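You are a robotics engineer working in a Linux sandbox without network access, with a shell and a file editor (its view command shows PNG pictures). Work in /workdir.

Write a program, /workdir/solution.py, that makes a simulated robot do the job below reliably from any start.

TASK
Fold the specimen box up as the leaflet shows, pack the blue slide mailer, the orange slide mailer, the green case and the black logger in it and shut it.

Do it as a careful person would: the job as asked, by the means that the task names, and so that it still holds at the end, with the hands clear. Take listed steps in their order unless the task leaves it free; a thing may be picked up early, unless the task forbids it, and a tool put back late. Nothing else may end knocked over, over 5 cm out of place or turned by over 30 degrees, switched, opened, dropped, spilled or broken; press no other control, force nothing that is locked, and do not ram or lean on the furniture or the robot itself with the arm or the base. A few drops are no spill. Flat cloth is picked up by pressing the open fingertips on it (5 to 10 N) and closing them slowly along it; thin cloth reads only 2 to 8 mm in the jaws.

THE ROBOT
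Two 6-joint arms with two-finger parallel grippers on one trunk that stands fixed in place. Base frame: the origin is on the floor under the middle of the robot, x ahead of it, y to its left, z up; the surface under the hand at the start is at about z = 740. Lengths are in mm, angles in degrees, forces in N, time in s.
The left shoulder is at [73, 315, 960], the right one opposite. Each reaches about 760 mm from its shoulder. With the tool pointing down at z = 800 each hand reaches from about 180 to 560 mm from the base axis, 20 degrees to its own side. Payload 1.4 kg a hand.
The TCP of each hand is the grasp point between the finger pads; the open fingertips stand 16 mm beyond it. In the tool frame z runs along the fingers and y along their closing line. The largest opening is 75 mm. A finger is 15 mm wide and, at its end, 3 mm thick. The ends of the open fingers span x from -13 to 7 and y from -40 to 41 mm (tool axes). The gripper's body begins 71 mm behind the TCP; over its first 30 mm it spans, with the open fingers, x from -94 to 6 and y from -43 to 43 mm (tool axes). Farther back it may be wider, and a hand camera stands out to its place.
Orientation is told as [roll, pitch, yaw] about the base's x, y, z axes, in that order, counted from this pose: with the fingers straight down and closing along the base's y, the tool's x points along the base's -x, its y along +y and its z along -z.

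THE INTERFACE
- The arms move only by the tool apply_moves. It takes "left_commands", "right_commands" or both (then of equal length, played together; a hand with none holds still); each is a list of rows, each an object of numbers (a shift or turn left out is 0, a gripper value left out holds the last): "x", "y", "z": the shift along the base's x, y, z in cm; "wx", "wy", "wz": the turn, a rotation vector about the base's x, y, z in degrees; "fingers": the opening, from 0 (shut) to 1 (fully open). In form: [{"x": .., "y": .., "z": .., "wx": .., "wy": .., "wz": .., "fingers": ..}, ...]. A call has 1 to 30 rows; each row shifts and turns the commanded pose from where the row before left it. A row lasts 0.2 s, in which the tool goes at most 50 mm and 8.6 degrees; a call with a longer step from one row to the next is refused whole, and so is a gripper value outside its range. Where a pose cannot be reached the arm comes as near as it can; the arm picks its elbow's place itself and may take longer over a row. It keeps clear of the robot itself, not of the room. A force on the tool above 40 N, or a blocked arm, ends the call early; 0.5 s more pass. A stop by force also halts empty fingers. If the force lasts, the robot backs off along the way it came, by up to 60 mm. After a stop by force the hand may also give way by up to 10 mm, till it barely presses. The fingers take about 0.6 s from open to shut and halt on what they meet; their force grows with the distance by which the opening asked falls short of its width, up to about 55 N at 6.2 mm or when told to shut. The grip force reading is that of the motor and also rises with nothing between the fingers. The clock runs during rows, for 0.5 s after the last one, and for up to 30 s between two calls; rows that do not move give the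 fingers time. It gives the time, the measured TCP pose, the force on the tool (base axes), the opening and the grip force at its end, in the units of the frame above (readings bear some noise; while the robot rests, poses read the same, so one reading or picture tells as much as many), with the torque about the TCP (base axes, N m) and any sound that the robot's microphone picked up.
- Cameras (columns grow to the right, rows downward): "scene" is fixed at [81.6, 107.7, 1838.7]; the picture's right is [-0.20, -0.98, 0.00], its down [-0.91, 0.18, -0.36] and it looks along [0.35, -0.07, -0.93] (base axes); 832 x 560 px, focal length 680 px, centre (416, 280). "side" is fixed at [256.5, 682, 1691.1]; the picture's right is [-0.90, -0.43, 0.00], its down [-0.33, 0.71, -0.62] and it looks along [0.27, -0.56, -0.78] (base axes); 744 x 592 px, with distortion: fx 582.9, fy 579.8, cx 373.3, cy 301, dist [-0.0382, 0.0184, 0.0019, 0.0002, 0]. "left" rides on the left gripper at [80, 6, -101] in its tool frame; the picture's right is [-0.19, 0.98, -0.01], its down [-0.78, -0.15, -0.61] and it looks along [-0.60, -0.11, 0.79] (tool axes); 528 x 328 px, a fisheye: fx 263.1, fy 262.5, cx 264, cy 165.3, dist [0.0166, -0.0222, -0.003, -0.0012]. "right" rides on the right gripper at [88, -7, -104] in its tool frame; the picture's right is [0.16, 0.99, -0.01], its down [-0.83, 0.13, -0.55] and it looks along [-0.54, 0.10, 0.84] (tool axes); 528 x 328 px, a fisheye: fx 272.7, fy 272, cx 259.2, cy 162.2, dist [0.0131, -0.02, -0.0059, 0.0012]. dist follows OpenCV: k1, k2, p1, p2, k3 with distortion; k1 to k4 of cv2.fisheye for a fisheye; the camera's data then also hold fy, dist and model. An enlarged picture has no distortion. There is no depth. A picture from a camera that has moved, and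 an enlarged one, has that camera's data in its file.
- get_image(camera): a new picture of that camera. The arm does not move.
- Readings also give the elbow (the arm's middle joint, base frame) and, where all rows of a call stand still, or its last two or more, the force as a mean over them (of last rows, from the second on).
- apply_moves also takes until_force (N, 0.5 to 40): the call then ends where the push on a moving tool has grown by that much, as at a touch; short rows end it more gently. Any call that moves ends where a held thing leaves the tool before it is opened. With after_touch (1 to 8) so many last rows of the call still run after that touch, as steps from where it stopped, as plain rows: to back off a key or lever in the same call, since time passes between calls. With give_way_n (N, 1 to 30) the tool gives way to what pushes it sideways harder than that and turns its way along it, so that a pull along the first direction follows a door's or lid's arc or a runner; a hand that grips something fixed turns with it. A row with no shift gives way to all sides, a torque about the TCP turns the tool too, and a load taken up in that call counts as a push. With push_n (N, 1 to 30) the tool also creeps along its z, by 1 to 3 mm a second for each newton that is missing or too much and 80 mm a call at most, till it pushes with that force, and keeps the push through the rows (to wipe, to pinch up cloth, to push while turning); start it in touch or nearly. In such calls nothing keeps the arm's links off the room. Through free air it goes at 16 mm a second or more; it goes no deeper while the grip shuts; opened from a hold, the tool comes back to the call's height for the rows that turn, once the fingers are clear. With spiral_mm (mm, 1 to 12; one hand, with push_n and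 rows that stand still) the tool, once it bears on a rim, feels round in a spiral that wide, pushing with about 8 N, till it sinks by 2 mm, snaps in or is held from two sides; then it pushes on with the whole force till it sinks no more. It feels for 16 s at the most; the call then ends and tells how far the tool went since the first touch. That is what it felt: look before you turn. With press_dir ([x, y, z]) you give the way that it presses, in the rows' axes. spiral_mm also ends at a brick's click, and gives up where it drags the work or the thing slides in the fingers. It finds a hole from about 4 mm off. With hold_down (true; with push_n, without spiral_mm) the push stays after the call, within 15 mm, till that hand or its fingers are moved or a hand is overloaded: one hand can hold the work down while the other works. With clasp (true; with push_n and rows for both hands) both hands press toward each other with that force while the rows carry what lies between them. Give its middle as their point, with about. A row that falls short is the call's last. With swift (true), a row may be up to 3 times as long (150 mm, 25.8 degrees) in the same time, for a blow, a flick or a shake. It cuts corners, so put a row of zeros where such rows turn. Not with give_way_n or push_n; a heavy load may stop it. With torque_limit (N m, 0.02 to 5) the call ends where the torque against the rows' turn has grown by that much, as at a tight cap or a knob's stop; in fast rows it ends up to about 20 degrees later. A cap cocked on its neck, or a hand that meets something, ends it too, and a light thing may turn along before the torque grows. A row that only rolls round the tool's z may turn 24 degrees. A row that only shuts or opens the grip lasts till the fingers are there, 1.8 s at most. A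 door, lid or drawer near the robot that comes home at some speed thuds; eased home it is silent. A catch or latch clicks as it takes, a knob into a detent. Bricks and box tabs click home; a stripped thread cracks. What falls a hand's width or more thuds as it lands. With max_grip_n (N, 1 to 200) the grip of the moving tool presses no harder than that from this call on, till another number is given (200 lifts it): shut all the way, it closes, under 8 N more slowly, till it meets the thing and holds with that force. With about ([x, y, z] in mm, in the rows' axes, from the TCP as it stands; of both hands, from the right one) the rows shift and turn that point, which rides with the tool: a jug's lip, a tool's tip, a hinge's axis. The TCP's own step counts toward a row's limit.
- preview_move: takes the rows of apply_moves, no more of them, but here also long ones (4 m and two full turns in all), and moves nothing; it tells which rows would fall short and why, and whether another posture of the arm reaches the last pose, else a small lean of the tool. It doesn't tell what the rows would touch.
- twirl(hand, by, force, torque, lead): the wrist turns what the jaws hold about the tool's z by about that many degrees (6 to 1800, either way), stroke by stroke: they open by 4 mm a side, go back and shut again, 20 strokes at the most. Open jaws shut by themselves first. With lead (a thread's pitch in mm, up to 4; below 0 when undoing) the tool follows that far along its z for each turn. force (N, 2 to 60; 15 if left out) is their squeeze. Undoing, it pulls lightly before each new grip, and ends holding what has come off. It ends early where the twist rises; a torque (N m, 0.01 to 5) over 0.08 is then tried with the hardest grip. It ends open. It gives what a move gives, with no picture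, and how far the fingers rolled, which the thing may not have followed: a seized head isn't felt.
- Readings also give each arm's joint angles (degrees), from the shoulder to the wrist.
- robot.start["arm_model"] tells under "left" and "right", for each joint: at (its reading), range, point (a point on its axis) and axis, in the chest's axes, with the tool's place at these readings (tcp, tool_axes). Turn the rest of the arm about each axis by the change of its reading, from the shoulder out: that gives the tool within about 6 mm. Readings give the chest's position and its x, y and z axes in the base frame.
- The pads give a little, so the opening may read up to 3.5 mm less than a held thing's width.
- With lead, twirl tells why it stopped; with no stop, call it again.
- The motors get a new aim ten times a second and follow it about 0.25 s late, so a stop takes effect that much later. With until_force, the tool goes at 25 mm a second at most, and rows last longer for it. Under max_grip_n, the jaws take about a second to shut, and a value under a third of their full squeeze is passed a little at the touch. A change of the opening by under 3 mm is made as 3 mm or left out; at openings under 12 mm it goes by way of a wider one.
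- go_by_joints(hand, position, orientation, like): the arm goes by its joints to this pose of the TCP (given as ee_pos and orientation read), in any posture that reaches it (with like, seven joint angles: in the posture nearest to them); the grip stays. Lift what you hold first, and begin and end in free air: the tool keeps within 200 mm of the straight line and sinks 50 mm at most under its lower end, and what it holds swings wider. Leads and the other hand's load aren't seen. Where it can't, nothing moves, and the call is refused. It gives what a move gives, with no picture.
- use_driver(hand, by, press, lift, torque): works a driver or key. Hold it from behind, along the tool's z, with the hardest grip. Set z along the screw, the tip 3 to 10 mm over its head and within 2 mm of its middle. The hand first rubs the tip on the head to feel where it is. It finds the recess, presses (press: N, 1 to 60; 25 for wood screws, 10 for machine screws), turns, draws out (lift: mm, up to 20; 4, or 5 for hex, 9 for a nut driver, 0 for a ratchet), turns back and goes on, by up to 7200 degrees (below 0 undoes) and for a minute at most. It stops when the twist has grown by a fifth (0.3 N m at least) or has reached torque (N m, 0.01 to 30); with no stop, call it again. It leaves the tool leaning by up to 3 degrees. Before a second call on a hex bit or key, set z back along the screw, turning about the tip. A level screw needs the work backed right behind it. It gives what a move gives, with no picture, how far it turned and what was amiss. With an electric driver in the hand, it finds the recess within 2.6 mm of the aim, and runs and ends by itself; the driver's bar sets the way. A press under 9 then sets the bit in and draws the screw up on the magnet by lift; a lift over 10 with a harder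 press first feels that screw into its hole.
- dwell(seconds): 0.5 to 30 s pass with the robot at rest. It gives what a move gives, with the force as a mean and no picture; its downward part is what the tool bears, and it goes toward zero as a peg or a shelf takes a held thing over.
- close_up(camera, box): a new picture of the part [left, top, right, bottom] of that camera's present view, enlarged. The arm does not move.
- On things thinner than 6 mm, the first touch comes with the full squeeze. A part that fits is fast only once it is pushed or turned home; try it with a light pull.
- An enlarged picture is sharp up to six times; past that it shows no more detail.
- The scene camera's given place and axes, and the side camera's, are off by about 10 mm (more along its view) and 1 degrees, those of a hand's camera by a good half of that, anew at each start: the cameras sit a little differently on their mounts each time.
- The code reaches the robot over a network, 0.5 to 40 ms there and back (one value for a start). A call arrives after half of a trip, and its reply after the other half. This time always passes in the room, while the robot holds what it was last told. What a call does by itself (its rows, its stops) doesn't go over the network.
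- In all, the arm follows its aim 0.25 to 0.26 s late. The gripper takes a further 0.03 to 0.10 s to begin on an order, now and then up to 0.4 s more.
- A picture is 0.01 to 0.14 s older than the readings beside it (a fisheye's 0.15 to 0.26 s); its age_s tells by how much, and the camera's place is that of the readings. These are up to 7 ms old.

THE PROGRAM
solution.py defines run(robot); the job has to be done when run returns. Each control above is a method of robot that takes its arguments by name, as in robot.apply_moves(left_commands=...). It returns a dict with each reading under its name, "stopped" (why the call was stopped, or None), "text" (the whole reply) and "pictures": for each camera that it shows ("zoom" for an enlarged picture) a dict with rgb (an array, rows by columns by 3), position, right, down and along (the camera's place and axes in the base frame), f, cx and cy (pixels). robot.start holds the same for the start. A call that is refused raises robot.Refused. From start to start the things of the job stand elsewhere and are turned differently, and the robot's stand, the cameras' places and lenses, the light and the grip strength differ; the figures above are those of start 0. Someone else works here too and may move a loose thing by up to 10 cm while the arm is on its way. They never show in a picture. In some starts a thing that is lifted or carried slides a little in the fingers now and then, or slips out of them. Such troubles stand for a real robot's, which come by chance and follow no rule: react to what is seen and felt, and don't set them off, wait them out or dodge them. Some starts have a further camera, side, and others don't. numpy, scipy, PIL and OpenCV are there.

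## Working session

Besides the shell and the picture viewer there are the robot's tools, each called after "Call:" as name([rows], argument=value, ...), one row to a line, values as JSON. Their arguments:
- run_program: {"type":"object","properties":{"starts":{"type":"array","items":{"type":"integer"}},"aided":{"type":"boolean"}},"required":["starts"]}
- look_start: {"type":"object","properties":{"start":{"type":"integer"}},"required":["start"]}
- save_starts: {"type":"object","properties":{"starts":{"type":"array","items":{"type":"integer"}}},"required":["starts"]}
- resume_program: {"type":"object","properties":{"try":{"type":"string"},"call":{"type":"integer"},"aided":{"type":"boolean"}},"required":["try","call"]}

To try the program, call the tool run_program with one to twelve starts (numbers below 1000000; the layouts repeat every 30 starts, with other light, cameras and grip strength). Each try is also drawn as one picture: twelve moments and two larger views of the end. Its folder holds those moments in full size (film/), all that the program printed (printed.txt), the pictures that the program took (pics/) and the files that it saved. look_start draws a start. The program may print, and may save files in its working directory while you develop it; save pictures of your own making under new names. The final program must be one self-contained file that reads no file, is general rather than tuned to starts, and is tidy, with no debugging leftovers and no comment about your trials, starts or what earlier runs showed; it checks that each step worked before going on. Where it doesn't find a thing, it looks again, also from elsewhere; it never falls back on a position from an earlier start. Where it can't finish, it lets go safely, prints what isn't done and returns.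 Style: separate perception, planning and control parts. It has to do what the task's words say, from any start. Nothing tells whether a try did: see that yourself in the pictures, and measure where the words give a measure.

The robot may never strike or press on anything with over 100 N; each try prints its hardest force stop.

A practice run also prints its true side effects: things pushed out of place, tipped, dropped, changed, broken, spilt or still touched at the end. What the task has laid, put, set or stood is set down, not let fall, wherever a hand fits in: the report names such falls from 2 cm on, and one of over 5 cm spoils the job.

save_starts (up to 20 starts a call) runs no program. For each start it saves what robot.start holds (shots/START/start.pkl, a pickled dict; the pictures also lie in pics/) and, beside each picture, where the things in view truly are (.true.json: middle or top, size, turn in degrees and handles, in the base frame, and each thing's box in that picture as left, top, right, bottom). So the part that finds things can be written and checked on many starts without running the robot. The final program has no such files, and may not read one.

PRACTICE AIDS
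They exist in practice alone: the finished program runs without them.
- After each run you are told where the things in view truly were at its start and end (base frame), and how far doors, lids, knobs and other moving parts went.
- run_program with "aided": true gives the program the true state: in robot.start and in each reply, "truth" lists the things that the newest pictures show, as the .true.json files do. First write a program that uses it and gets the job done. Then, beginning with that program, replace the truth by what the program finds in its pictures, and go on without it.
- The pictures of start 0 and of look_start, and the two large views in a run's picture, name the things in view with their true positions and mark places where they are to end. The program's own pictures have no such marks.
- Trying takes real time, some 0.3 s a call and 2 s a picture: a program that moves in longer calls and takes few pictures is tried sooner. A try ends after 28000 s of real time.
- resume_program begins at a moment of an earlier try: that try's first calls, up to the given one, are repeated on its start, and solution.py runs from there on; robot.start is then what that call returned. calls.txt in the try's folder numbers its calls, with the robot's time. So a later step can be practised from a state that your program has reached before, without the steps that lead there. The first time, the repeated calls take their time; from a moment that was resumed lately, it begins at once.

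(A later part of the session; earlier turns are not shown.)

```bash
cd /workdir; cat src/d2_plans.py src/e_control.py
```

```text
# ======================================================================================
# Planning: looking, dragging the blank, moving the items
# ======================================================================================

# Way of the lean, lean, way of the camera, height, and how much nearer than the middle of the picture the hand is.
OUTLOOKS = [(0, 5, 0, 170, 60), (0, 15, 45, 65, 0), (0, 25, 90, 80, 0), (0, 50, 95, 150, 0), (-70, 35, 20, 70, 40),
            (-60, 30, -70, 70, 40), (0, 25, -80, 70, 0), (0, 50, -95, 150, 0), (60, 50, -50, 130, 60),
            (60, 25, -40, 65, 100), (70, 40, 0, 70, 0), (50, 25, 50, 65, 120)]
# Where each item goes in the box: u, v and the turn of its length from u.
BERTHS = {'green case': (-47, 32, 0), 'black logger': (-47, -25, 90),
          'blue slide mailer': (29, 33, 0), 'orange slide mailer': (26, -22, 0)}
Transfer = namedtuple('Transfer', 'hand pick put width opening place')
Pull = namedtuple('Pull', 'hand pick place')


def fits(model, aim, opening, room, things=(), gap=3.0):
    """Whether an arm can stand at an aim, clear of the robot, the table and these things."""
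    q, reach = model.inverse(aim)
    if reach < 5:
        return False
    posture = Posture(model.forward(q), opening)
    return (posture.gap_to_level(room.table, fingers=False) > 10 and posture.gap_to(PLATE, False) > 26
            and all(posture.gap_to(thing) > gap for thing in things))


def outlooks(model, room):
    """Widely different poses from which a hand's camera sees the flat blank."""
    target, side = room.box.point(34 * V), SIDE[model.hand]
    inward = unit((shoulder(model.hand) - target) * vec(1, 1, 0))
    for way, lean, camera, height, nearer in OUTLOOKS:
        R = tool_axes(leaning(-W, rot(-side * way * W) @ inward, lean), rot(-side * camera * W) @ inward)
        sight = R @ vec(-0.57, 0, 0.82)
        for shift in sorted(range(-175, 101, 25), key=abs):
            x, y, _ = target + (nearer + shift) * inward - min(height / max(-sight[2], 0.1), 130) * sight
            aim = Aim.of(vec(min(x, 470), y, room.table + height), R)
            if fits(model, aim.shifted(-30 * W), FULL_OPENING, room) and fits(model, aim, FULL_OPENING, room, room.blocks.values(), 30):
                yield aim
                break


def working_pose(room):
    """Where the box is folded: across the robot's front, with the lid to the side that it is nearer to."""
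    side = np.sign(room.box.R[1, 1]) or 1.0
    home = Box(np.diag([1.0, side, 1.0]), vec(395, 0, room.table + CARD))
    short = vec(25, 45, 25) - room.inside_edge(home.point(np.outer((-165, 0, 200), V)))
    return home.moved(max(0, *short) * U)


def lifting_pose(room, home):
    """Where the blank's near edge is lifted: clearly past the table's edge, or with room for a finger on the table."""
    inside = room.inside_edge(home.point(NEAR_EDGE))
    return home.moved((min(-12 - inside, 0) if inside < 8 else max(24 - inside, 0)) * U)


def on_the_way(box, shift, turn, count=4):
    return [box.moved(k * shift, k * turn * W) for k in np.linspace(0, 1, count + 1)]


def drag_strokes(room, box, goal):
    """Shifts and turns that bring the blank nearer to a pose, keeping it on the table and off the leaflet; the best first."""
    def margins(state):
        leaflet = room.blocks.get('leaflet')
        gap = np.inf if leaflet is None else min(leaflet.distances(state.all_corners()).min(), state.distances(leaflet.skin()).min())
        return np.minimum(vec(gap, room.inside_edge(state.point(55 * V))), (12, 28))

    def left(stroke):
        return np.hypot(np.linalg.norm(shift - stroke[0]), 4 * (turn - stroke[1]))

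    shift, turn = box.way_to(goal)
    stride = shift * min(1, 110 / (np.linalg.norm(shift) + 1e-9))
    strokes = [(stride * (x, y, 0) + aside * U, t * np.clip(turn, -28, 28))
               for x in (1, 0.5, 0) for y in (1, 0) for t in (1, 0.5, 0) for aside in (0, -30, 30)]
    safe = [stroke for stroke in sorted(strokes, key=left) if left(stroke) < left((0, 0)) - 3
            and all((margins(state) > margins(box) - 2).all() for state in on_the_way(box, *stroke, 2)[1:])]
    return safe + strokes[:1]


def drag_spots(room, models, states):
    """For each hand, a flat point at which it can press on the blank all along these states; None if there are none."""
    spots = [vec(u, v, CARD) for u in (-60, 10, 70, 115) for v in (-160, -110, -40, 40, 110, 200, 260) if u < 90 or abs(v) < 120]
    options = {}
    for hand, model in models.items():
        paths = ((spot, [touching(hand, state.point(spot)) for state in states[::len(states) - 1]]) for spot in spots)
        options[hand] = [(spot, [Posture(model.forward(model.inverse(aim)[0]), 0) for aim in path]) for spot, path in paths
                         if all(room.inside_edge(aim.point()) > 22 and aim.R[2, 2] < -cos(38)
                                and fits(model, aim, 0, room, room.blocks.values(), 8) for aim in path)]

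    def awkwardness(pair):
        a, b = pair[0][0], pair[1][0]
        return abs(np.linalg.norm(a - b) - 310) + 0.5 * np.linalg.norm((a + b) / 2 - 45 * V) + 0.2 * (abs(a[0]) + abs(b[0]))

    for pair in sorted(((a, b) for a in options['left'] for b in options['right']), key=awkwardness):
        if all(a.gap_to_arm(b) > 35 for a, b in zip(pair[0][1], pair[1][1])):
            return {hand: spot for hand, (spot, _) in zip(HANDS, pair)}
    return None


def swept_space(room, home):
    """All that the blank and the hands take up of the table on the way to the working pose and at work."""
    box, swept = room.box, [Block(home.point(vec(0, 50, 0)), vec(165, 280, 20), home.R)]
    for _ in range(8):
        swept += on_the_way(box, *drag_strokes(room, box, home)[0])[1:]
        box, (shift, turn) = swept[-1], swept[-1].way_to(home)
        if np.linalg.norm(shift) < 10 and abs(turn) < 3:
            break
    return swept + on_the_way(home, 0 * U, 24 * home.R[1, 1])


def parking_places(room, name, swept, bare):
    """Poses for an item on the bare table, out of the way and in easy reach; the nearest first."""
    item = room.blocks[name]
    points = bare + item.half[2] * W
    outward = (points - np.where(points[:, 1:2] > 0, shoulder('left'), shoulder('right'))) * vec(1, 1, 0)
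    reach = np.linalg.norm(outward, axis=1)
    clear = np.min([thing.distances(points) - 78 for thing in swept] + [room.inside_edge(points) - 60, 600 - reach]
                   + [block.distances(points) - 65 for other, block in room.blocks.items() if other != name], axis=0)
    cost = np.linalg.norm(points - item.middle, axis=1) + 3 * np.maximum(np.abs(reach - 400) - 70, 0)
    return [Block(points[k], item.half, rot((heading(outward[k]) + turn) * W))
            for k in np.argsort(np.where(clear > 0, cost, np.inf))[:min(90, (clear > 0).sum()):3] for turn in (0, 90)]


def clear_of_walls(box, item):
    """How far an item in the box is from where the wings and the flap come down, and from the back."""
    u, v, _ = box.local(item.skin()).T
    return vec(81 - np.abs(u).max(), v.min() + 60, 73 - v.max())


def berths(room, name):
    """Poses for an item in the box, clear of the walls and of what is in it; its own berth first."""
    def cost(place):
        gaps = [*clear_of_walls(room.box, place), *(place.gap(block) for other, block in room.blocks.items() if other != name)]
        return np.linalg.norm(place.middle - own) + 40 * abs(place.R[:, 0] @ crosswise) + 30 * np.maximum(5 - np.array(gaps), 0).sum()

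    half, (u, v, turn) = room.blocks[name].half, BERTHS[name]
    own, yaw = room.box.point(vec(u, v, CARD + half[2])), heading(room.box.way(U)) + turn
    crosswise = rot(yaw * W)[:, 1]
    shifts = [shift for shift in grid((120, 6), (90, 6), (0, 1)) if abs(u + shift[0]) < 60 and abs(v + shift[1]) < 50]
    return sorted((Block(own + room.box.way(shift), half, rot((yaw + more) * W)) for shift in shifts for more in (0, 90)), key=cost)[:40]


def item_grips(item):
    """Aims that have an item between the pads, with its width there; the most upright first."""
    for lean in (0, 12, -12, 22, -22, 30, 37):
        for length, width in ((0, 1), (1, 0)):
            for way in (item.R[:, length], -item.R[:, length]):
                if 2 * item.half[width] < FULL_OPENING - 13:
                    aim = Aim.of(item.middle + 3 * W, tool_axes(leaning(-W, way, lean), way), vec(-3, 0, 9))
                    lowest = min(aim.point(TIP + x * U)[2] for x in (-6, 6))
                    yield aim.shifted((item.middle[2] - item.half[2] + 3.5 - lowest) * W), 2 * item.half[width]


def plan_transfer(room, models, name, places):
    """A hand and a grip that take an item to the first of these places that they can; None if there are none."""
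    def can(hand, aim, opening, gap):
        return (fits(models[hand], aim, opening, room, things, gap) and fits(models[hand], aim.shifted(4 * W), opening, room, [room.box], 2)
                and fits(models[hand], aim.shifted(75 * W), opening, room, things + [room.box]))

    item, things = room.blocks[name], [block for other, block in room.blocks.items() if other != name]
    hands = sorted(HANDS, key=lambda hand: np.linalg.norm(item.middle - shoulder(hand)))
    picks = []
    for aim, width in item_grips(item):
        for hand in hands:
            openings = (min(width + spare, FULL_OPENING) for spare in (28, 18, 10))
            picks += [(hand, aim, width, opening) for opening in openings if can(hand, aim, opening, 3)][:1]
    for place in places:
        for hand, aim, width, opening in picks:
            for R in (place.R @ item.R.T, place.R @ rot(180 * W) @ item.R.T):
                put = aim._replace(p=place.middle + R @ (aim.p - item.middle), R=R @ aim.R)
                if can(hand, put, width + 8, 0):
                    return Transfer(hand, aim, put, width, opening, place)
    return None


def plan_pull(room, models, name):
    """A hand, and its fingertips' way, to drag an item that is too far off to be gripped; None if there is none."""
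    item, things = room.blocks[name], [room.box] + [block for other, block in room.blocks.items() if other != name]
    hand = min(HANDS, key=lambda hand: np.linalg.norm(item.middle - shoulder(hand)))
    inward = (shoulder(hand) - item.middle) * vec(1, 1, 0)
    most = np.clip(np.linalg.norm(inward) - 450, 60, 200)
    pulls = sorted(((share * most, turn) for share in (1, 0.7, 0.45, 0.25) for (turn,) in grid((60, 15))), key=lambda p: -p[0] * cos(p[1]))
    for length, turn in pulls:
        states = [item._replace(middle=item.middle + k * rot(turn * W) @ unit(inward)) for k in np.r_[0, steps(0, length, 15)]]
        points = [state.middle + item.half[2] * W for state in states]
        gaps = np.array([[thing.distances(state.skin()).min() for thing in things] + [room.inside_edge(state.skin()).min()] for state in states])
        if (gaps > np.minimum(gaps[0] - 2, 16)).all() and all(fits(models[hand], touching(hand, p), 0, room, things) for p in points):
            return Pull(hand, touching(hand, points[0]), states[-1])
    return None


def adapted(plan, old, new):
    """The plan for an item that is found a little off its expected pose; None if it is far off."""
    turn = wrap(2 * (heading(new.R[:, 0]) - heading(old.R[:, 0]))) / 2
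    if np.linalg.norm(new.middle - old.middle) > 10 or abs(turn) > 10:
        return None
    R = rot(turn * W) if isinstance(plan, Transfer) else np.eye(3)
    return plan._replace(pick=plan.pick._replace(p=new.middle + R @ (plan.pick.p - old.middle), R=R @ plan.pick.R))
# ======================================================================================
# Control
# ======================================================================================

FRICTION_LAG = vec(0.35, 0.3, 0.35, 0.35, 0.4, 0.3)     # how far each joint trails its command
COMMAND_LOW = JOINT_LOW + vec(0, 0, ELBOW_CRANK + 6, 0, 0, 0)    # the elbow is never sent straight
ROW_SHIFT, ROW_TURN, ROWS_PER_CALL = 45.0, 8.0, 30
Command = namedtuple('Command', 'p R opening')


class Arm:
    """Turns true aims into commands for one soft, slightly misread arm."""

    def __init__(self, hand, reply):
        self.hand, self.model = hand, Kinematics(hand)
        self.opening, self.load = reply[hand + '_grip_width'], np.zeros((0, 3))
        self.rebase(reply)

    def rebase(self, reply):
        """Takes the place where the arm stands as its aim."""
        self.sent = read_pose(reply, self.hand)
        self.lead, self.extra = np.zeros(6), np.zeros(3)
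        self.q = self.joints(reply)
        self.aim = self.model.aim(self.q)

    def remodel(self, model):
        self.model, self.aim = model, model.aim(self.q)

    def joints(self, reply):
        return inverse(self.hand, *read_pose(reply, self.hand))[0]

    def command(self, aim):
        """The commanded pose and opening that bring the tool to an aim."""
        q, room = self.model.inverse(aim)
        if room < 0:
            raise Trouble(f'the {self.hand} hand cannot reach {aim.point().round()}')
        self.lead = np.clip(self.lead + 1.5 * (q - self.q), -FRICTION_LAG, FRICTION_LAG)
        self.q, self.aim, chain = q, aim, self.model.forward(q)
        bend = load_deflection(chain, aim) + load_deflection(chain, aim.pushing(self.extra))
        return Command(*forward(self.hand, np.clip(q + bend + self.lead, COMMAND_LOW, JOINT_HIGH))[:2], self.opening)

    def posture(self, q=None, opening=None):
        return Posture(self.model.forward(self.q if q is None else q), self.opening if opening is None else opening, self.load)


class Arms:
    """Moves both arms along aims and keeps the newest readings."""

    def __init__(self, robot):
        self.robot, self.reply = robot, robot.start
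        self.arm = {hand: Arm(hand, self.reply) for hand in HANDS}
        self.clicks = 0                         # how many have been heard so far

    def call(self, control, **arguments):
        try:
            reply = getattr(self.robot, control)(**arguments)
        except self.robot.Refused as refusal:
            raise Trouble(f'{control} was refused: {refusal}') from refusal
        if 'left_ee_pos' in reply:
            self.reply = reply
        self.clicks += sum(line.count('click') for line in reply['text'].splitlines() if line.startswith('heard'))
        return reply

    def aim(self, hand):
        return self.arm[hand].aim

    def where(self, hand):
        """Where the tool truly is."""
        return self.arm[hand].model.aim(self.arm[hand].joints(self.reply))

    def models(self):
        return {hand: arm.model for hand, arm in self.arm.items()}

    def postures(self):
        return [arm.posture(arm.joints(self.reply), self.width(hand)) for hand, arm in self.arm.items()]

    def width(self, hand):
        return self.reply[hand + '_grip_width']

    def force(self, hand):
        return np.array(self.reply[hand + '_contact_force'], float)

    def wait(self, seconds):
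        while seconds > 0:
            self.call('dwell', seconds=float(np.clip(seconds, 0.5, 30)))
            seconds -= 30

    def grip(self, hand, opening, rest=4, **options):
        self.move({hand: []}, {hand: opening}, rest=rest, **options)

    def insist(self, hand, way, most, tolerance=2.0):
        """Pushes harder along a direction, by `most` at the most, till the fingertips are at their aim."""
        aim, extra = self.aim(hand), 0.0
        for _ in range(6):
            short = (aim.point() - self.where(hand).point()) @ way
            if short < tolerance or extra >= most:
                break
            extra = min(extra + 0.5 + 0.3 * short, most)
            self.move({hand: [aim.pushing(aim.force + extra * way)]})
        return extra

    def settle(self, *hands, most=8.0, tolerance=2.0):
        """Finds the extra force that brings the fingertips to their aim. It stays on till `relax`."""
        for _ in range(4):
            misses = {hand: self.aim(hand).point() - self.where(hand).point() for hand in hands}
            if max(map(np.linalg.norm, misses.values())) < tolerance:
                break
            for hand, miss in misses.items():
                arm = self.arm[hand]
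                arm.extra = arm.extra + np.linalg.solve(compliance(arm.model.forward(arm.q)), miss)
                arm.extra *= min(1, most / np.linalg.norm(arm.extra))
            self.move({hand: [self.aim(hand)] for hand in hands})

    def squeeze(self, hand, way, stiffness, most, tolerance=1.5):
        """Like `settle` for two hands that press against each other, this one along a direction; only their distance counts.

        Returns how far what lies between them has slid that way.
        """
        other = HANDS[hand == 'left']
        for last in 6 * [False] + [True]:
            ahead, slid = ((self.where(h).point() - self.aim(h).point()) @ way for h in (hand, other))
            if last or abs(slid - ahead) < tolerance:
                return slid
            push = np.clip(self.arm[hand].extra @ way + np.clip(stiffness * (slid - ahead), -2.5, 2.5), -most, most)
            self.arm[hand].extra, self.arm[other].extra = push * way, -push * way
            self.move({h: [self.aim(h)] for h in HANDS})

    def relax(self, *hands):
        for hand in hands:
            self.arm[hand].extra = np.zeros(3)

    def resync(self, hands=HANDS):
        """Makes the read pose the commanded one, which is not known exactly after a stop."""
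        for hand in hands:
            reply = self.reply
            self.arm[hand].sent = read_pose(reply, hand)
            with suppress(Trouble):
                self.call('go_by_joints', hand=hand, position=list(reply[hand + '_ee_pos']),
                          orientation=list(reply[hand + '_orientation']), like=list(reply[hand + '_joint angles']))

    def move(self, paths, openings=None, speed=100.0, turning=35.0, rest=1, **options):
        """Plays lists of aims, the hands' k-th aims together. An opening is a number, or a list with one per aim.

        Card that slides off a finger is no reason to stop; a load that leaves the fingers is.
        """
        before = {hand: dict(vars(self.arm[hand])) for hand in paths}
        try:
            plan = self._plan(paths, openings or {}, speed, turning)
        except Trouble:
            for hand, state in before.items():
                vars(self.arm[hand]).update(state)
            raise
        still = plan[-1] if plan else {hand: Command(*self.arm[hand].sent, self.arm[hand].opening) for hand in paths}
        self._play(plan + [still] * rest, any(len(self.arm[hand].load) for hand in paths), options)

    def _plan(self, paths, openings, speed, turning):
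        plan, widths = [], {}
        for hand, width in openings.items():
            if np.ndim(width):
                widths[hand] = list(width)
            else:
                self.arm[hand].opening = width
        for k in range(max(len(path) for path in paths.values())):
            legs = {hand: (self.aim(hand), path[k] if k < len(path) else self.aim(hand)) for hand, path in paths.items()}
            ramps = {hand: (self.arm[hand].opening, w[min(k, len(w) - 1)]) for hand, w in widths.items()}
            count = max(self._rows_needed(a, b, speed, turning) for a, b in legs.values())
            for part in np.arange(1, count + 1) / count:
                for hand, (a, b) in ramps.items():
                    self.arm[hand].opening = a + (b - a) * part
                plan.append(self._commands({hand: a.blend(b, part) for hand, (a, b) in legs.items()}))
        return plan

    def _commands(self, aims):
        return {hand: self.arm[hand].command(aim) for hand, aim in aims.items()}

    @staticmethod
    def _rows_needed(a, b, speed, turning):
        seconds = max(np.linalg.norm(b.point() - a.point()) / speed, np.linalg.norm(turn_of(b.R @ a.R.T)) / turning,
                      np.linalg.norm(b.force - a.force) / 15)
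        return max(1, int(np.ceil(seconds / 0.2 - 0.1)))

    def _short_rows(self, plan):
        """The plan with steps put in wherever one is too long for a row."""
        short, last = [], {hand: self.arm[hand].sent for hand in plan[0]}
        for commands in plan:
            legs = {hand: (c.p - last[hand][0], turn_of(c.R @ last[hand][1].T)) for hand, c in commands.items()}
            count = int(max(max(np.linalg.norm(shift) / ROW_SHIFT, np.linalg.norm(turn) / ROW_TURN)
                            for shift, turn in legs.values())) + 1
            for part in np.arange(1, count + 1) / count:
                short.append({hand: Command(last[hand][0] + part * shift, rot(part * turn) @ last[hand][1], commands[hand].opening)
                              for hand, (shift, turn) in legs.items()})
            last = commands
        return short

    def _row(self, hand, command):
        p, R = self.arm[hand].sent
        self.arm[hand].sent = command[:2]
        values = (*(command.p - p) / 10, *turn_of(command.R @ R.T), np.clip(command.opening / FULL_OPENING, 0, 1))
        return dict(zip(('x', 'y', 'z', 'wx', 'wy', 'wz', 'fingers'), map(float, values)))

    def _play(self, plan, laden, options):
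        while plan:
            plan = self._short_rows(plan)
            part, hands = plan[:ROWS_PER_CALL], list(plan[0])
            rows = {hand + '_commands': [self._row(hand, commands[hand]) for commands in part] for hand in hands}
            reply = self.call('apply_moves', **rows, **options)
            stop = reply['stopped'] or ''
            if 'held thing left' in stop and not laden:
                idle = {hand: Command(*arm.sent, arm.opening) for hand, arm in self.arm.items()}
                row = re.search(r'row (\d+)', stop)
                done = min(int(row.group(1)) if row else len(part), len(plan) - 1)
                plan = [{**idle, **commands} for commands in plan[done:]]
                self.resync()
            elif stop or 'out of reach' in reply['text']:
                for hand in HANDS if stop else hands:
                    self.arm[hand].rebase(reply)
                    self.resync([hand])
                raise Trouble('a move ended early: ' + (stop or 'out of reach'))
            else:
                plan = plan[ROWS_PER_CALL:]
```

```bash
cd /workdir; cat src/f1_eyes.py src/f2_hands.py src/h_packing.py src/i_job.py
```

```text
class Eyes:
    """Takes pictures and keeps what is known of the room up to date."""

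    def __init__(self, arms, room):
        self.arms, self.room = arms, room
        self.told = {camera: View(arms.reply['pictures'][camera]) for camera in ('scene', *HANDS)}
        self.told_at = {hand: read_pose(arms.reply, hand) for hand in HANDS}
        self.scene = self.told['scene']         # the scene camera, placed where it truly is
        self.locked = set()                     # panels that can no longer turn
        self.bare = np.zeros((0, 3))            # places where the table was seen to be empty

    def whole_view(self, camera):
        """Where a camera now is and looks, without a new picture."""
        if camera == 'scene':
            return self.scene
        (p0, R0), (p, R), view = self.told_at[camera], read_pose(self.arms.reply, camera), self.told[camera]
        return self.corrected(camera, view.placed(R @ R0.T @ view.R, p + R @ R0.T @ (view.t - p0)))

    def corrected(self, camera, view):
        if camera == 'scene':
            return view.placed(self.scene.R @ self.told['scene'].R.T @ view.R, self.scene.t)
        return view.placed(*self.arms.arm[camera].model.camera(read_pose(self.arms.reply, camera), view))

    def take(self, camera, points=None):
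        """A picture with its camera as told, enlarged to these points if they fill only part of it."""
        whole, frame = self.whole_view(camera), None
        if points is not None:
            size = whole.free.shape[::-1]
            pixels = np.clip(whole.project(points), 0, size)
            if 30 < np.ptp(pixels, axis=0).min() and np.ptp(pixels, axis=0).max() < (size[0] if camera == 'scene' else 270):
                frame = [int(x) for x in (*pixels.min(0), *pixels.max(0))]
        reply = self.arms.call('close_up', camera=camera, box=frame) if frame else self.arms.call('get_image', camera=camera)
        return View(reply['pictures']['zoom' if frame else camera])

    def unmasked(self, camera, told):
        view = self.corrected(camera, told)
        for posture in self.arms.postures():
            view.hide(posture)
        return view

    def look(self, camera, points=None, margin=30):
        around = None if points is None else (points[:, None] + margin * np.array([U, -U, V, -V])).reshape(-1, 3)
        return self.unmasked(camera, self.take(camera, around))

    def table_colour(self, view, around):
        room, points = self.room, around * vec(1, 1, 0) + self.room.table * W + grid((150, 8), (250, 8), (0, 1))
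        keep = view.sees(points) & (room.box.distances(points) > 12)
        return commonest_colour(view, points[keep & (room.inside_edge(points) > 0) if room.edge else keep])

    def find_blank(self):
        """Finds the flat blank, and from it how the scene camera truly stands to the table."""
        view = self.look('scene')
        guesses = (search_pose(Box(rot(yaw * W), vec(450, 70, self.room.table + CARD)), [view], 270, 90, 12)[0] for yaw in (0, 180))
        box = max((search_pose(guess, [view], 20, 4, 4) for guess in guesses), key=lambda found: found[1])[0]
        view = self.look('scene', box.all_corners())
        box = fit_edges(lambda x: (box.moved(x[:3], x[3] * W), [view]), [20, 20, 20, 5], (10, 6, 4, 3)).box
        fit = locate_camera(view, box, 1, 8)
        if agreement(fit)[1] < 0.55:
            raise Trouble('the flat box is not seen')
        self.scene = self.scene.placed(fit.views[0].R @ view.R.T @ self.scene.R, fit.views[0].t)
        self.room.box, self.room.table = Box(box.R * vec(np.sign(box.R[1, 1]), 1, 1), box.t), box.t[2] - CARD

    def sight_blank(self, hand, turn, shift):
        """Where the blank shows a hand's camera to be; None if it is not seen well."""
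        told = self.take(hand)
        fit = locate_camera(self.unmasked(hand, told), self.room.box, turn, shift)
        count, share = agreement(fit)
        return Sighting(hand, read_pose(self.arms.reply, hand), told, fit.views[0]) if count > 60 and share > 0.72 else None

    def calibrate(self, sightings):
        """Corrects the arms, and moves the box, the scene camera and the sightings to where they truly are."""
        room, middle = self.room, self.room.box.t
        models, shift, turn = calibrate(room.box, sightings)
        for hand, model in models.items():
            self.arms.arm[hand].remodel(model)
        self.scene, room.box, room.table = self.scene.nudged(turn, shift, middle), room.box.moved(shift, turn), room.table + shift[2]
        return [s._replace(found=s.found.nudged(turn, shift, middle)) for s in sightings]

    def survey(self, camera='scene'):
        """Finds the table's edge, the leaflet, the items and the free places."""
        room, view = self.room, self.look(camera)
        top = TopView(view, self.table_colour(view, room.box.t + 100 * U), vec(520, 80, room.table), (420, 740), 2.0)
        if camera == 'scene':
            room.edge = find_table_edge(top, room.box)
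            self.bare = top.points[::8, ::8][cv2.blur(top.bare, (55, 55))[::8, ::8] > 0.93]
        leaflet = find_leaflet(top, room.box)
        if leaflet:
            room.blocks['leaflet'] = leaflet
        self.find_items(ITEM_SIZES, view)

    def find_items(self, names, view, near=None):
        """Looks for items all over the table, or near a point of their floor. Returns the names of those found."""
        def on_table(points):
            leaflet = room.blocks.get('leaflet')
            return (room.inside_edge(points) > -5) & (leaflet is None or leaflet.distances(points) > 5)

        room, found = self.room, []
        around, half = (vec(500, 60, room.table), (340, 680)) if near is None else (near, (30, 30))
        table = self.table_colour(view, room.box.t + 100 * U if near is None else near)
        for name in names if table is not None else ():
            item = find_item(view, table, name, around, half, on_table if near is None else None)
            if item:
                room.blocks[name] = item
                found.append(name)
        return found

    def check_item(self, name, cameras):
        """Whether one of these cameras sees an item about where it is thought to be."""
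        item = self.room.blocks[name]
        return any(self.find_items([name], self.look(camera, item.skin(), 55), item.middle - item.half[2] * W) for camera in cameras)

    def see(self, *worked):
        """Finds the box's pose and folds anew; the creases that were just worked may be far from where they are expected."""
        room = self.room
        doubts = {name: 15 if name in worked else 3 for name in PANEL_NAMES[1:]
                  if name not in self.locked and (name in worked or room.box.angles[name])}
        for _ in range(2):
            corners = room.box.all_corners()
            cameras = ['scene'] + [hand for hand in HANDS if self.whole_view(hand).sees(corners).mean() > 0.25]
            views = [self.look(camera, corners) for camera in cameras]
            fit = track(room.box, views, doubts)
            self.note('see', views, doubts, fit)
            if agreement(fit)[1] > 0.4:
                yaw = fit.box.way_to(room.box)[1]
                angles = {name: angle * (abs(angle) > 6) for name, angle in fit.box.angles.items()}
                room.box = Box(rot(-yaw * W) @ room.box.R, vec(*fit.box.t[:2], room.box.t[2]), angles)
                return fit
            level = Box(rot((heading(room.box.R[:, 1]) - 90) * W) * vec(np.linalg.det(room.box.R), 1, 1),
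                        vec(*room.box.t[:2], room.table + CARD), room.box.angles)
            room.box = search_pose(level, [self.look('scene', corners, 130)], 130, 45, 7)[0]
        raise Trouble('the box is not seen as expected')
class Hands:
    """The basic acts of the two hands on the box."""

    def __init__(self, arms, room):
        self.arms, self.room = arms, room
        self.grips = {}                         # hand: its grip on the box

    def travel(self, hand, aim, opening=None):
        """Through free air to an aim."""
        arm, other = self.arms.arm[hand], self.arms.arm[HANDS[hand == 'left']].posture()
        opening = arm.opening if opening is None else opening
        goal, reach = arm.model.inverse(aim)
        if np.abs(goal - arm.q).max() < 0.05 and opening == arm.opening:
            return
        path = free_path(arm.model, arm.q, goal, lambda q: self.room.gaps(arm.posture(q, max(opening, arm.opening)), other)) if reach >= 0 else None
        if path is None:
            raise Trouble(f'the {hand} hand has no way to {aim.point().round()}')
        self.arms.relax(hand)
        self.arms.move({hand: [arm.model.aim(q) for q in path]}, {hand: opening}, speed=140 if len(arm.load) else 220, turning=45)

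    def park(self, *hands, wide=False):
        for hand in hands:
            if hand in self.grips:
                self.release(hand)
            self.travel(hand, parked(hand, wide), FULL_OPENING)

    def let_go(self):
        """Takes all force off, opens the fingers and withdraws both hands."""
        arms = self.arms
        for hand in HANDS:
            arms.relax(hand)
            opening = min(max(arms.arm[hand].opening, arms.width(hand) + 24), FULL_OPENING)
            for act in (lambda: arms.move({hand: [arms.where(hand)]}, speed=50),
                        lambda: arms.grip(hand, opening if arms.width(hand) > 1 else 0, max_grip_n=200)):
                with suppress(Trouble):
                    act()
            arms.arm[hand].load = np.zeros((0, 3))
        self.grips.clear()
        for hand in HANDS:
            with suppress(Trouble):
                if arms.arm[hand].posture().gap_to(self.room.box) < 15:
                    arms.move({hand: [arms.aim(hand).backed(40)]}, speed=60)
        for hand in 2 * HANDS:
            with suppress(Trouble):
                self.park(hand)

    def press(self, hand, aim, force):
        """Sets the shut fingertips down and presses."""
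        self.travel(hand, aim.shifted(45 * W), 0)
        self.arms.move({hand: [aim.shifted(6 * W), aim.pushing(-force * W)]}, speed=60)

    def lift_off(self, *hands, height=50):
        self.arms.relax(*hands)
        eased = {hand: self.arms.aim(hand).pushing(0 * W) for hand in hands}
        self.arms.move({hand: [aim, aim.shifted(height * W)] for hand, aim in eased.items()})

    def pinch(self, hand, grip, folded=None, opening=FULL_OPENING, standoff=50):
        """Takes a panel between the fingers. With `folded`, shutting them also brings the box to that state."""
        box = self.room.box
        folded = box if folded is None else folded
        aim = grip.on(folded)
        across, panel = aim.R[:, 1], PANELS[grip.panel]
        outward = PANELS[panel.parent].out if grip.panel.endswith(' ear') else panel.out
        edge = grip.point + ((panel.outline @ outward[:2]).max() - grip.point @ outward) * outward
        swing = box.point(edge, grip.panel) - folded.point(edge, grip.panel)
        room = max(opening / 2 - 11, 0)
        around = aim.shifted(swing - np.clip(swing @ across, -room, room) * across)
        self.travel(hand, around.backed(standoff), opening)
        self.arms.move({hand: [around]}, speed=70)
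        self.arms.move({hand: [around.blend(aim, k) for k in steps(0, 1, 0.2)]}, {hand: opening * steps(1, 0, 0.2)}, rest=4)
        if self.arms.width(hand) < 0.8:
            raise Trouble(f'the {hand} hand missed the {grip.panel}')
        dragged = (self.arms.where(hand).point() - aim.point()) @ folded.frame(grip.panel)[0]
        self.grips[hand], self.room.box = grip._replace(point=grip.point + dragged * vec(1, 1, 0)), folded

    def carry(self, boxes, **pace):
        """Brings the box through these states with the hands that hold it."""
        self.arms.move({hand: [grip.on(box) for box in boxes] for hand, grip in self.grips.items()}, **pace)
        self.room.box = boxes[-1]

    def slide(self, pose):
        """Slides the held box over the table."""
        self.carry(on_the_way(self.room.box, *self.room.box.way_to(pose), 5)[1:], speed=70)

    def fold(self, angles):
        """Turns creases to these angles by a pinched panel."""
        box = self.room.box
        turns = {name: angle - box.angles[name] for name, angle in angles.items()}
        parts = steps(0, 1, 6 / max(6, *map(abs, turns.values())))
        self.carry([box.folded({name: box.angles[name] + k * turn for name, turn in turns.items()}) for k in parts])

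    def crease(self, name, angle, seconds):
        """Holds a pinched panel folded too far, so that it keeps the fold, and eases it back."""
        self.fold({name: angle})
        self.arms.wait(seconds)
        self.fold({name: springs_back_to(angle, seconds)})

    def release(self, hand, opening=30, standoff=55):
        del self.grips[hand]
        self.arms.grip(hand, opening, rest=3)
        self.arms.move({hand: [self.arms.aim(hand).backed(standoff)]})
# ======================================================================================
# The job: the items
# ======================================================================================

ITEM_GRIP_FORCE = 18
OVER_THE_WALLS = 75 * W


class Packer:
    """Moves the items out of the blank's way, and later into the box."""

    def __init__(self, hands, eyes):
        self.hands, self.arms, self.room, self.eyes = hands, hands.arms, hands.room, eyes
        self.packed = set()

    def find(self, name):
        """Looks for an item from above, then with the arms out of the way, then with the hands' cameras."""
        def seen_by(camera):
            return self.eyes.find_items([name], self.eyes.look(camera))

        if seen_by('scene'):
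            return
        self.hands.park(*HANDS, wide=True)
        if seen_by('scene'):
            return
        for hand in HANDS:
            for y in (520, 330, 140, -20):
                with suppress(Trouble):
                    self.hands.travel(hand, touching(hand, vec(360, y * SIDE[hand], self.room.table + 170)))
                    if seen_by(hand):
                        return
            self.hands.park(hand, wide=True)
        raise Trouble(f'the {name} is not seen')

    def bring(self, name, places):
        """Moves an item to one of some places, or else to where it can be gripped better. Tells whether it has arrived."""
        def planned():
            models = self.arms.models()
            direct = plan_transfer(room, models, name, places(name))
            plan = (direct or plan_transfer(room, models, name, parking_places(room, name, [room.box], self.eyes.bare))
                    or plan_pull(room, models, name))
            if plan is None:
                raise Trouble(f'no hand can take the {name}')
            return plan, plan is direct

        room = self.room
        self.find(name)
        for _ in range(4):
            (plan, arrives), expected = planned(), room.blocks[name]
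            self.hands.park(HANDS[plan.hand == 'left'], wide=True)
            self.hands.travel(plan.hand, plan.pick.shifted(55 * W), FULL_OPENING)
            if not self.eyes.check_item(name, (plan.hand, 'scene')):
                self.find(name)
            plan = adapted(plan, expected, room.blocks[name])
            if plan:
                (self.transfer if isinstance(plan, Transfer) else self.pull)(name, plan)
                return arrives
        raise Trouble(f'the {name} does not stay in its place')

    def pull(self, name, plan):
        """Drags an item nearer with the fingertips on its top."""
        hand, start, end = plan.hand, plan.pick.point(TIP + 6 * U), plan.place.middle + plan.place.half[2] * W
        path = [touching(hand, start + k * (end - start), 2.5 * unit(end - start) - 5 * W) for k in steps(0, 1, 0.1)]
        self.arms.move({hand: [plan.pick.shifted(40 * W)]}, {hand: 0}, rest=3)
        self.arms.move({hand: [plan.pick.shifted(5 * W), plan.pick.pushing(-5 * W), *path]}, speed=60, rest=2)
        self.hands.lift_off(hand, height=60)
        self.room.blocks[name] = plan.place
        self.eyes.note('pulled', plan.place.middle, 120)

    def transfer(self, name, plan):
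        arms, hand, item = self.arms, plan.hand, self.room.blocks.pop(name)
        arms.move({hand: [plan.pick.shifted(35 * W)]}, {hand: plan.opening}, rest=2)
        arms.move({hand: [plan.pick]}, speed=45)
        arms.grip(hand, 0, rest=7, max_grip_n=ITEM_GRIP_FORCE)
        self.eyes.note('gripped', item.middle, 120)
        try:
            if abs(arms.width(hand) - plan.width) > 11:
                raise Trouble(f'the {hand} hand missed the {name}')
            arms.arm[hand].load = (item.skin() - plan.pick.p) @ plan.pick.R
            arms.move({hand: [plan.pick.shifted(36 * W)]}, speed=60)
            self.hands.travel(hand, plan.put.shifted(OVER_THE_WALLS if self.room.box.distances(plan.place.middle) < 25 else 36 * W))
            if arms.width(hand) < 10:
                raise Trouble(f'the {name} slipped out of the fingers')
            self.set_down(hand, plan.put)
            item = plan.place
        except Trouble:
            if len(arms.arm[hand].load) and arms.width(hand) > 10:
                self.hands.travel(hand, plan.pick.shifted(36 * W))
                self.set_down(hand, plan.pick)
            raise
        finally:
            self.room.blocks[name] = item

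    def set_down(self, hand, aim):
        arms = self.arms
        arms.move({hand: [aim.shifted(25 * W)]}, speed=70)
        arms.move({hand: [aim.pushing(-1.0 * W)]}, speed=35, rest=2)
        self.eyes.note('set down', aim.p, 120)
        arms.arm[hand].load = np.zeros((0, 3))
        arms.grip(hand, min(arms.width(hand) + 9, FULL_OPENING), rest=3, max_grip_n=200)
        arms.move({hand: [aim.shifted(20 * W), aim.shifted(OVER_THE_WALLS)]}, speed=70)

    def in_the_way(self, swept):
        items = {name: block for name, block in self.room.blocks.items() if name in ITEM_SIZES}
        return [name for name, item in items.items() if min(thing.distances(item.skin()).min() for thing in swept) < 14]

    def clear_the_way(self, swept):
        for name in sorted(self.in_the_way(swept), key=lambda name: self.room.blocks[name].middle[0]):
            self.bring(name, lambda name: parking_places(self.room, name, swept, self.eyes.bare))

    def is_inside(self, name):
        return name in self.room.blocks and clear_of_walls(self.room.box, self.room.blocks[name]).min() > -4

    def pack(self, name, choice):
        """Brings an item to one of its best few berths, and looks whether it lies there."""
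        if self.bring(name, lambda name: berths(self.room, name)[:choice]):
            hand = min(HANDS, key=lambda hand: np.linalg.norm(self.arms.aim(hand).p - self.room.box.t))
            self.arms.grip(hand, FULL_OPENING)
            if not self.eyes.check_item(name, (hand, 'scene')):
                self.find(name)
            if self.is_inside(name):
                self.packed.add(name)
# ======================================================================================
# The job: its steps in their order
# ======================================================================================

Step = namedtuple('Step', 'what act is_done creases tries', defaults=((), 4))


class Job:
    def __init__(self, robot):
        self.arms, self.room = Arms(robot), Room()
        self.hands, self.eyes = Hands(self.arms, self.room), Eyes(self.arms, self.room)
        self.packer, self.folder = Packer(self.hands, self.eyes), None

    def get_ready(self):
        """Finds the things, and learns from the flat blank how far the arms and the cameras are misread."""
        hands, eyes = self.hands, self.eyes
        self.arms.resync()
        hands.park(*sorted(HANDS, key=lambda hand: -SIDE[hand] * self.arms.aim(hand).p[1]), wide=True)
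        for _ in range(3):
            eyes.find_blank()
            eyes.survey()
            if self.calibrate():
                break
        else:
            raise Trouble('the hands\' cameras do not find the flat box')
        eyes.survey()
        self.folder = Folder(hands, eyes)
        for name in ITEM_SIZES:
            if name not in self.room.blocks:
                self.packer.find(name)

    def calibrate(self):
        """Tells whether it has worked: each hand saw the blank from several sides, and the blank lay still."""
        hands, eyes, sightings = self.hands, self.eyes, []
        for hand in HANDS:
            before = len(sightings)
            for aim in list(outlooks(self.arms.arm[hand].model, self.room)):
                with suppress(Trouble):
                    hands.travel(hand, aim, FULL_OPENING)
                    self.arms.wait(0.5)
                    sighting = eyes.sight_blank(hand, *((10.5, 25) if len(sightings) < before + 3 else (3, 10)))
                    if sighting:
                        sightings = eyes.calibrate(sightings + [sighting])
            hands.park(hand, wide=True)
            if len(sightings) < before + 3:
                return False
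        box = self.room.box
        eyes.see()
        shift, turn = box.way_to(self.room.box)
        return np.linalg.norm(shift) < 3 and abs(turn) < 1

    def place_blank(self):
        self.eyes.find_items(ITEM_SIZES, self.eyes.look('scene'))
        if self.packer.in_the_way(swept := swept_space(self.room, self.folder.start)):
            self.packer.clear_the_way(swept)
            self.hands.park(*HANDS)
        else:
            self.folder.drag()

    def blank_is_placed(self):
        return self.folder.is_placed() and not self.packer.in_the_way(swept_space(self.room, self.folder.start))

    def steps(self):
        folder, packer = self.folder, self.packer
        yield Step('bring the blank into reach', self.place_blank, self.blank_is_placed, tries=14)
        yield Step('fold up the side walls', folder.fold_sides, folder.sides_are_up, branch('near side') + branch('far side'))
        for end in ('front', 'back'):
            yield Step(f'fold in the {end} ears', partial(folder.fold_ears, end), lambda end=end: not folder.open_ears(end),
                       (f'near {end} ear', f'far {end} ear'))
        yield Step('roll and lock the front wall', folder.fold_front, folder.front_is_locked, ('front', 'ridge', 'inner'))
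        yield Step('raise the back wall and the lid', folder.raise_back, folder.back_is_raised, ('back',))
        for side in ('near', 'far'):
            yield Step(f'fold in the {side} wing', partial(folder.crease_wing, side),
                       lambda side=side: folder.angle(side + ' wing') > WING_IN, (side + ' wing',))
        yield Step('fold in the flap', folder.crease_flap, lambda: folder.angle('flap') > FLAP_IN, ('back', 'lid', 'flap'))
        for name in BERTHS:
            yield Step(f'pack the {name}', partial(packer.pack, name, 6), lambda name=name: name in packer.packed, tries=8)
        yield Step('shut the lid', folder.shut, folder.is_shut, ('back', 'lid', 'flap'))

    def achieve(self, step):
        """Works at a step till the pictures show that it is done."""
        for _ in range(step.tries):
            if step.is_done():
                return
            try:
                step.act()
                self.eyes.see(*step.creases)
            except Trouble as trouble:
                print(f'Trying to {step.what}: {trouble}.')
                self.eyes.note('trouble')
                self.hands.let_go()
                self.eyes.see(*PANELS)
        if not step.is_done():
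            raise Trouble('several tries did not work')


def run(robot):
    job, left = Job(robot), []
    try:
        job.get_ready()
        left = list(job.steps())
        while left:
            job.achieve(left[0])
            del left[0]
        print('The box is folded, packed and shut.')
    except Trouble as trouble:
        job.hands.let_go()
        print(f'Stopped: {trouble}. Not done: ' + ('; '.join(step.what for step in left) or 'the whole job') + '.')
```

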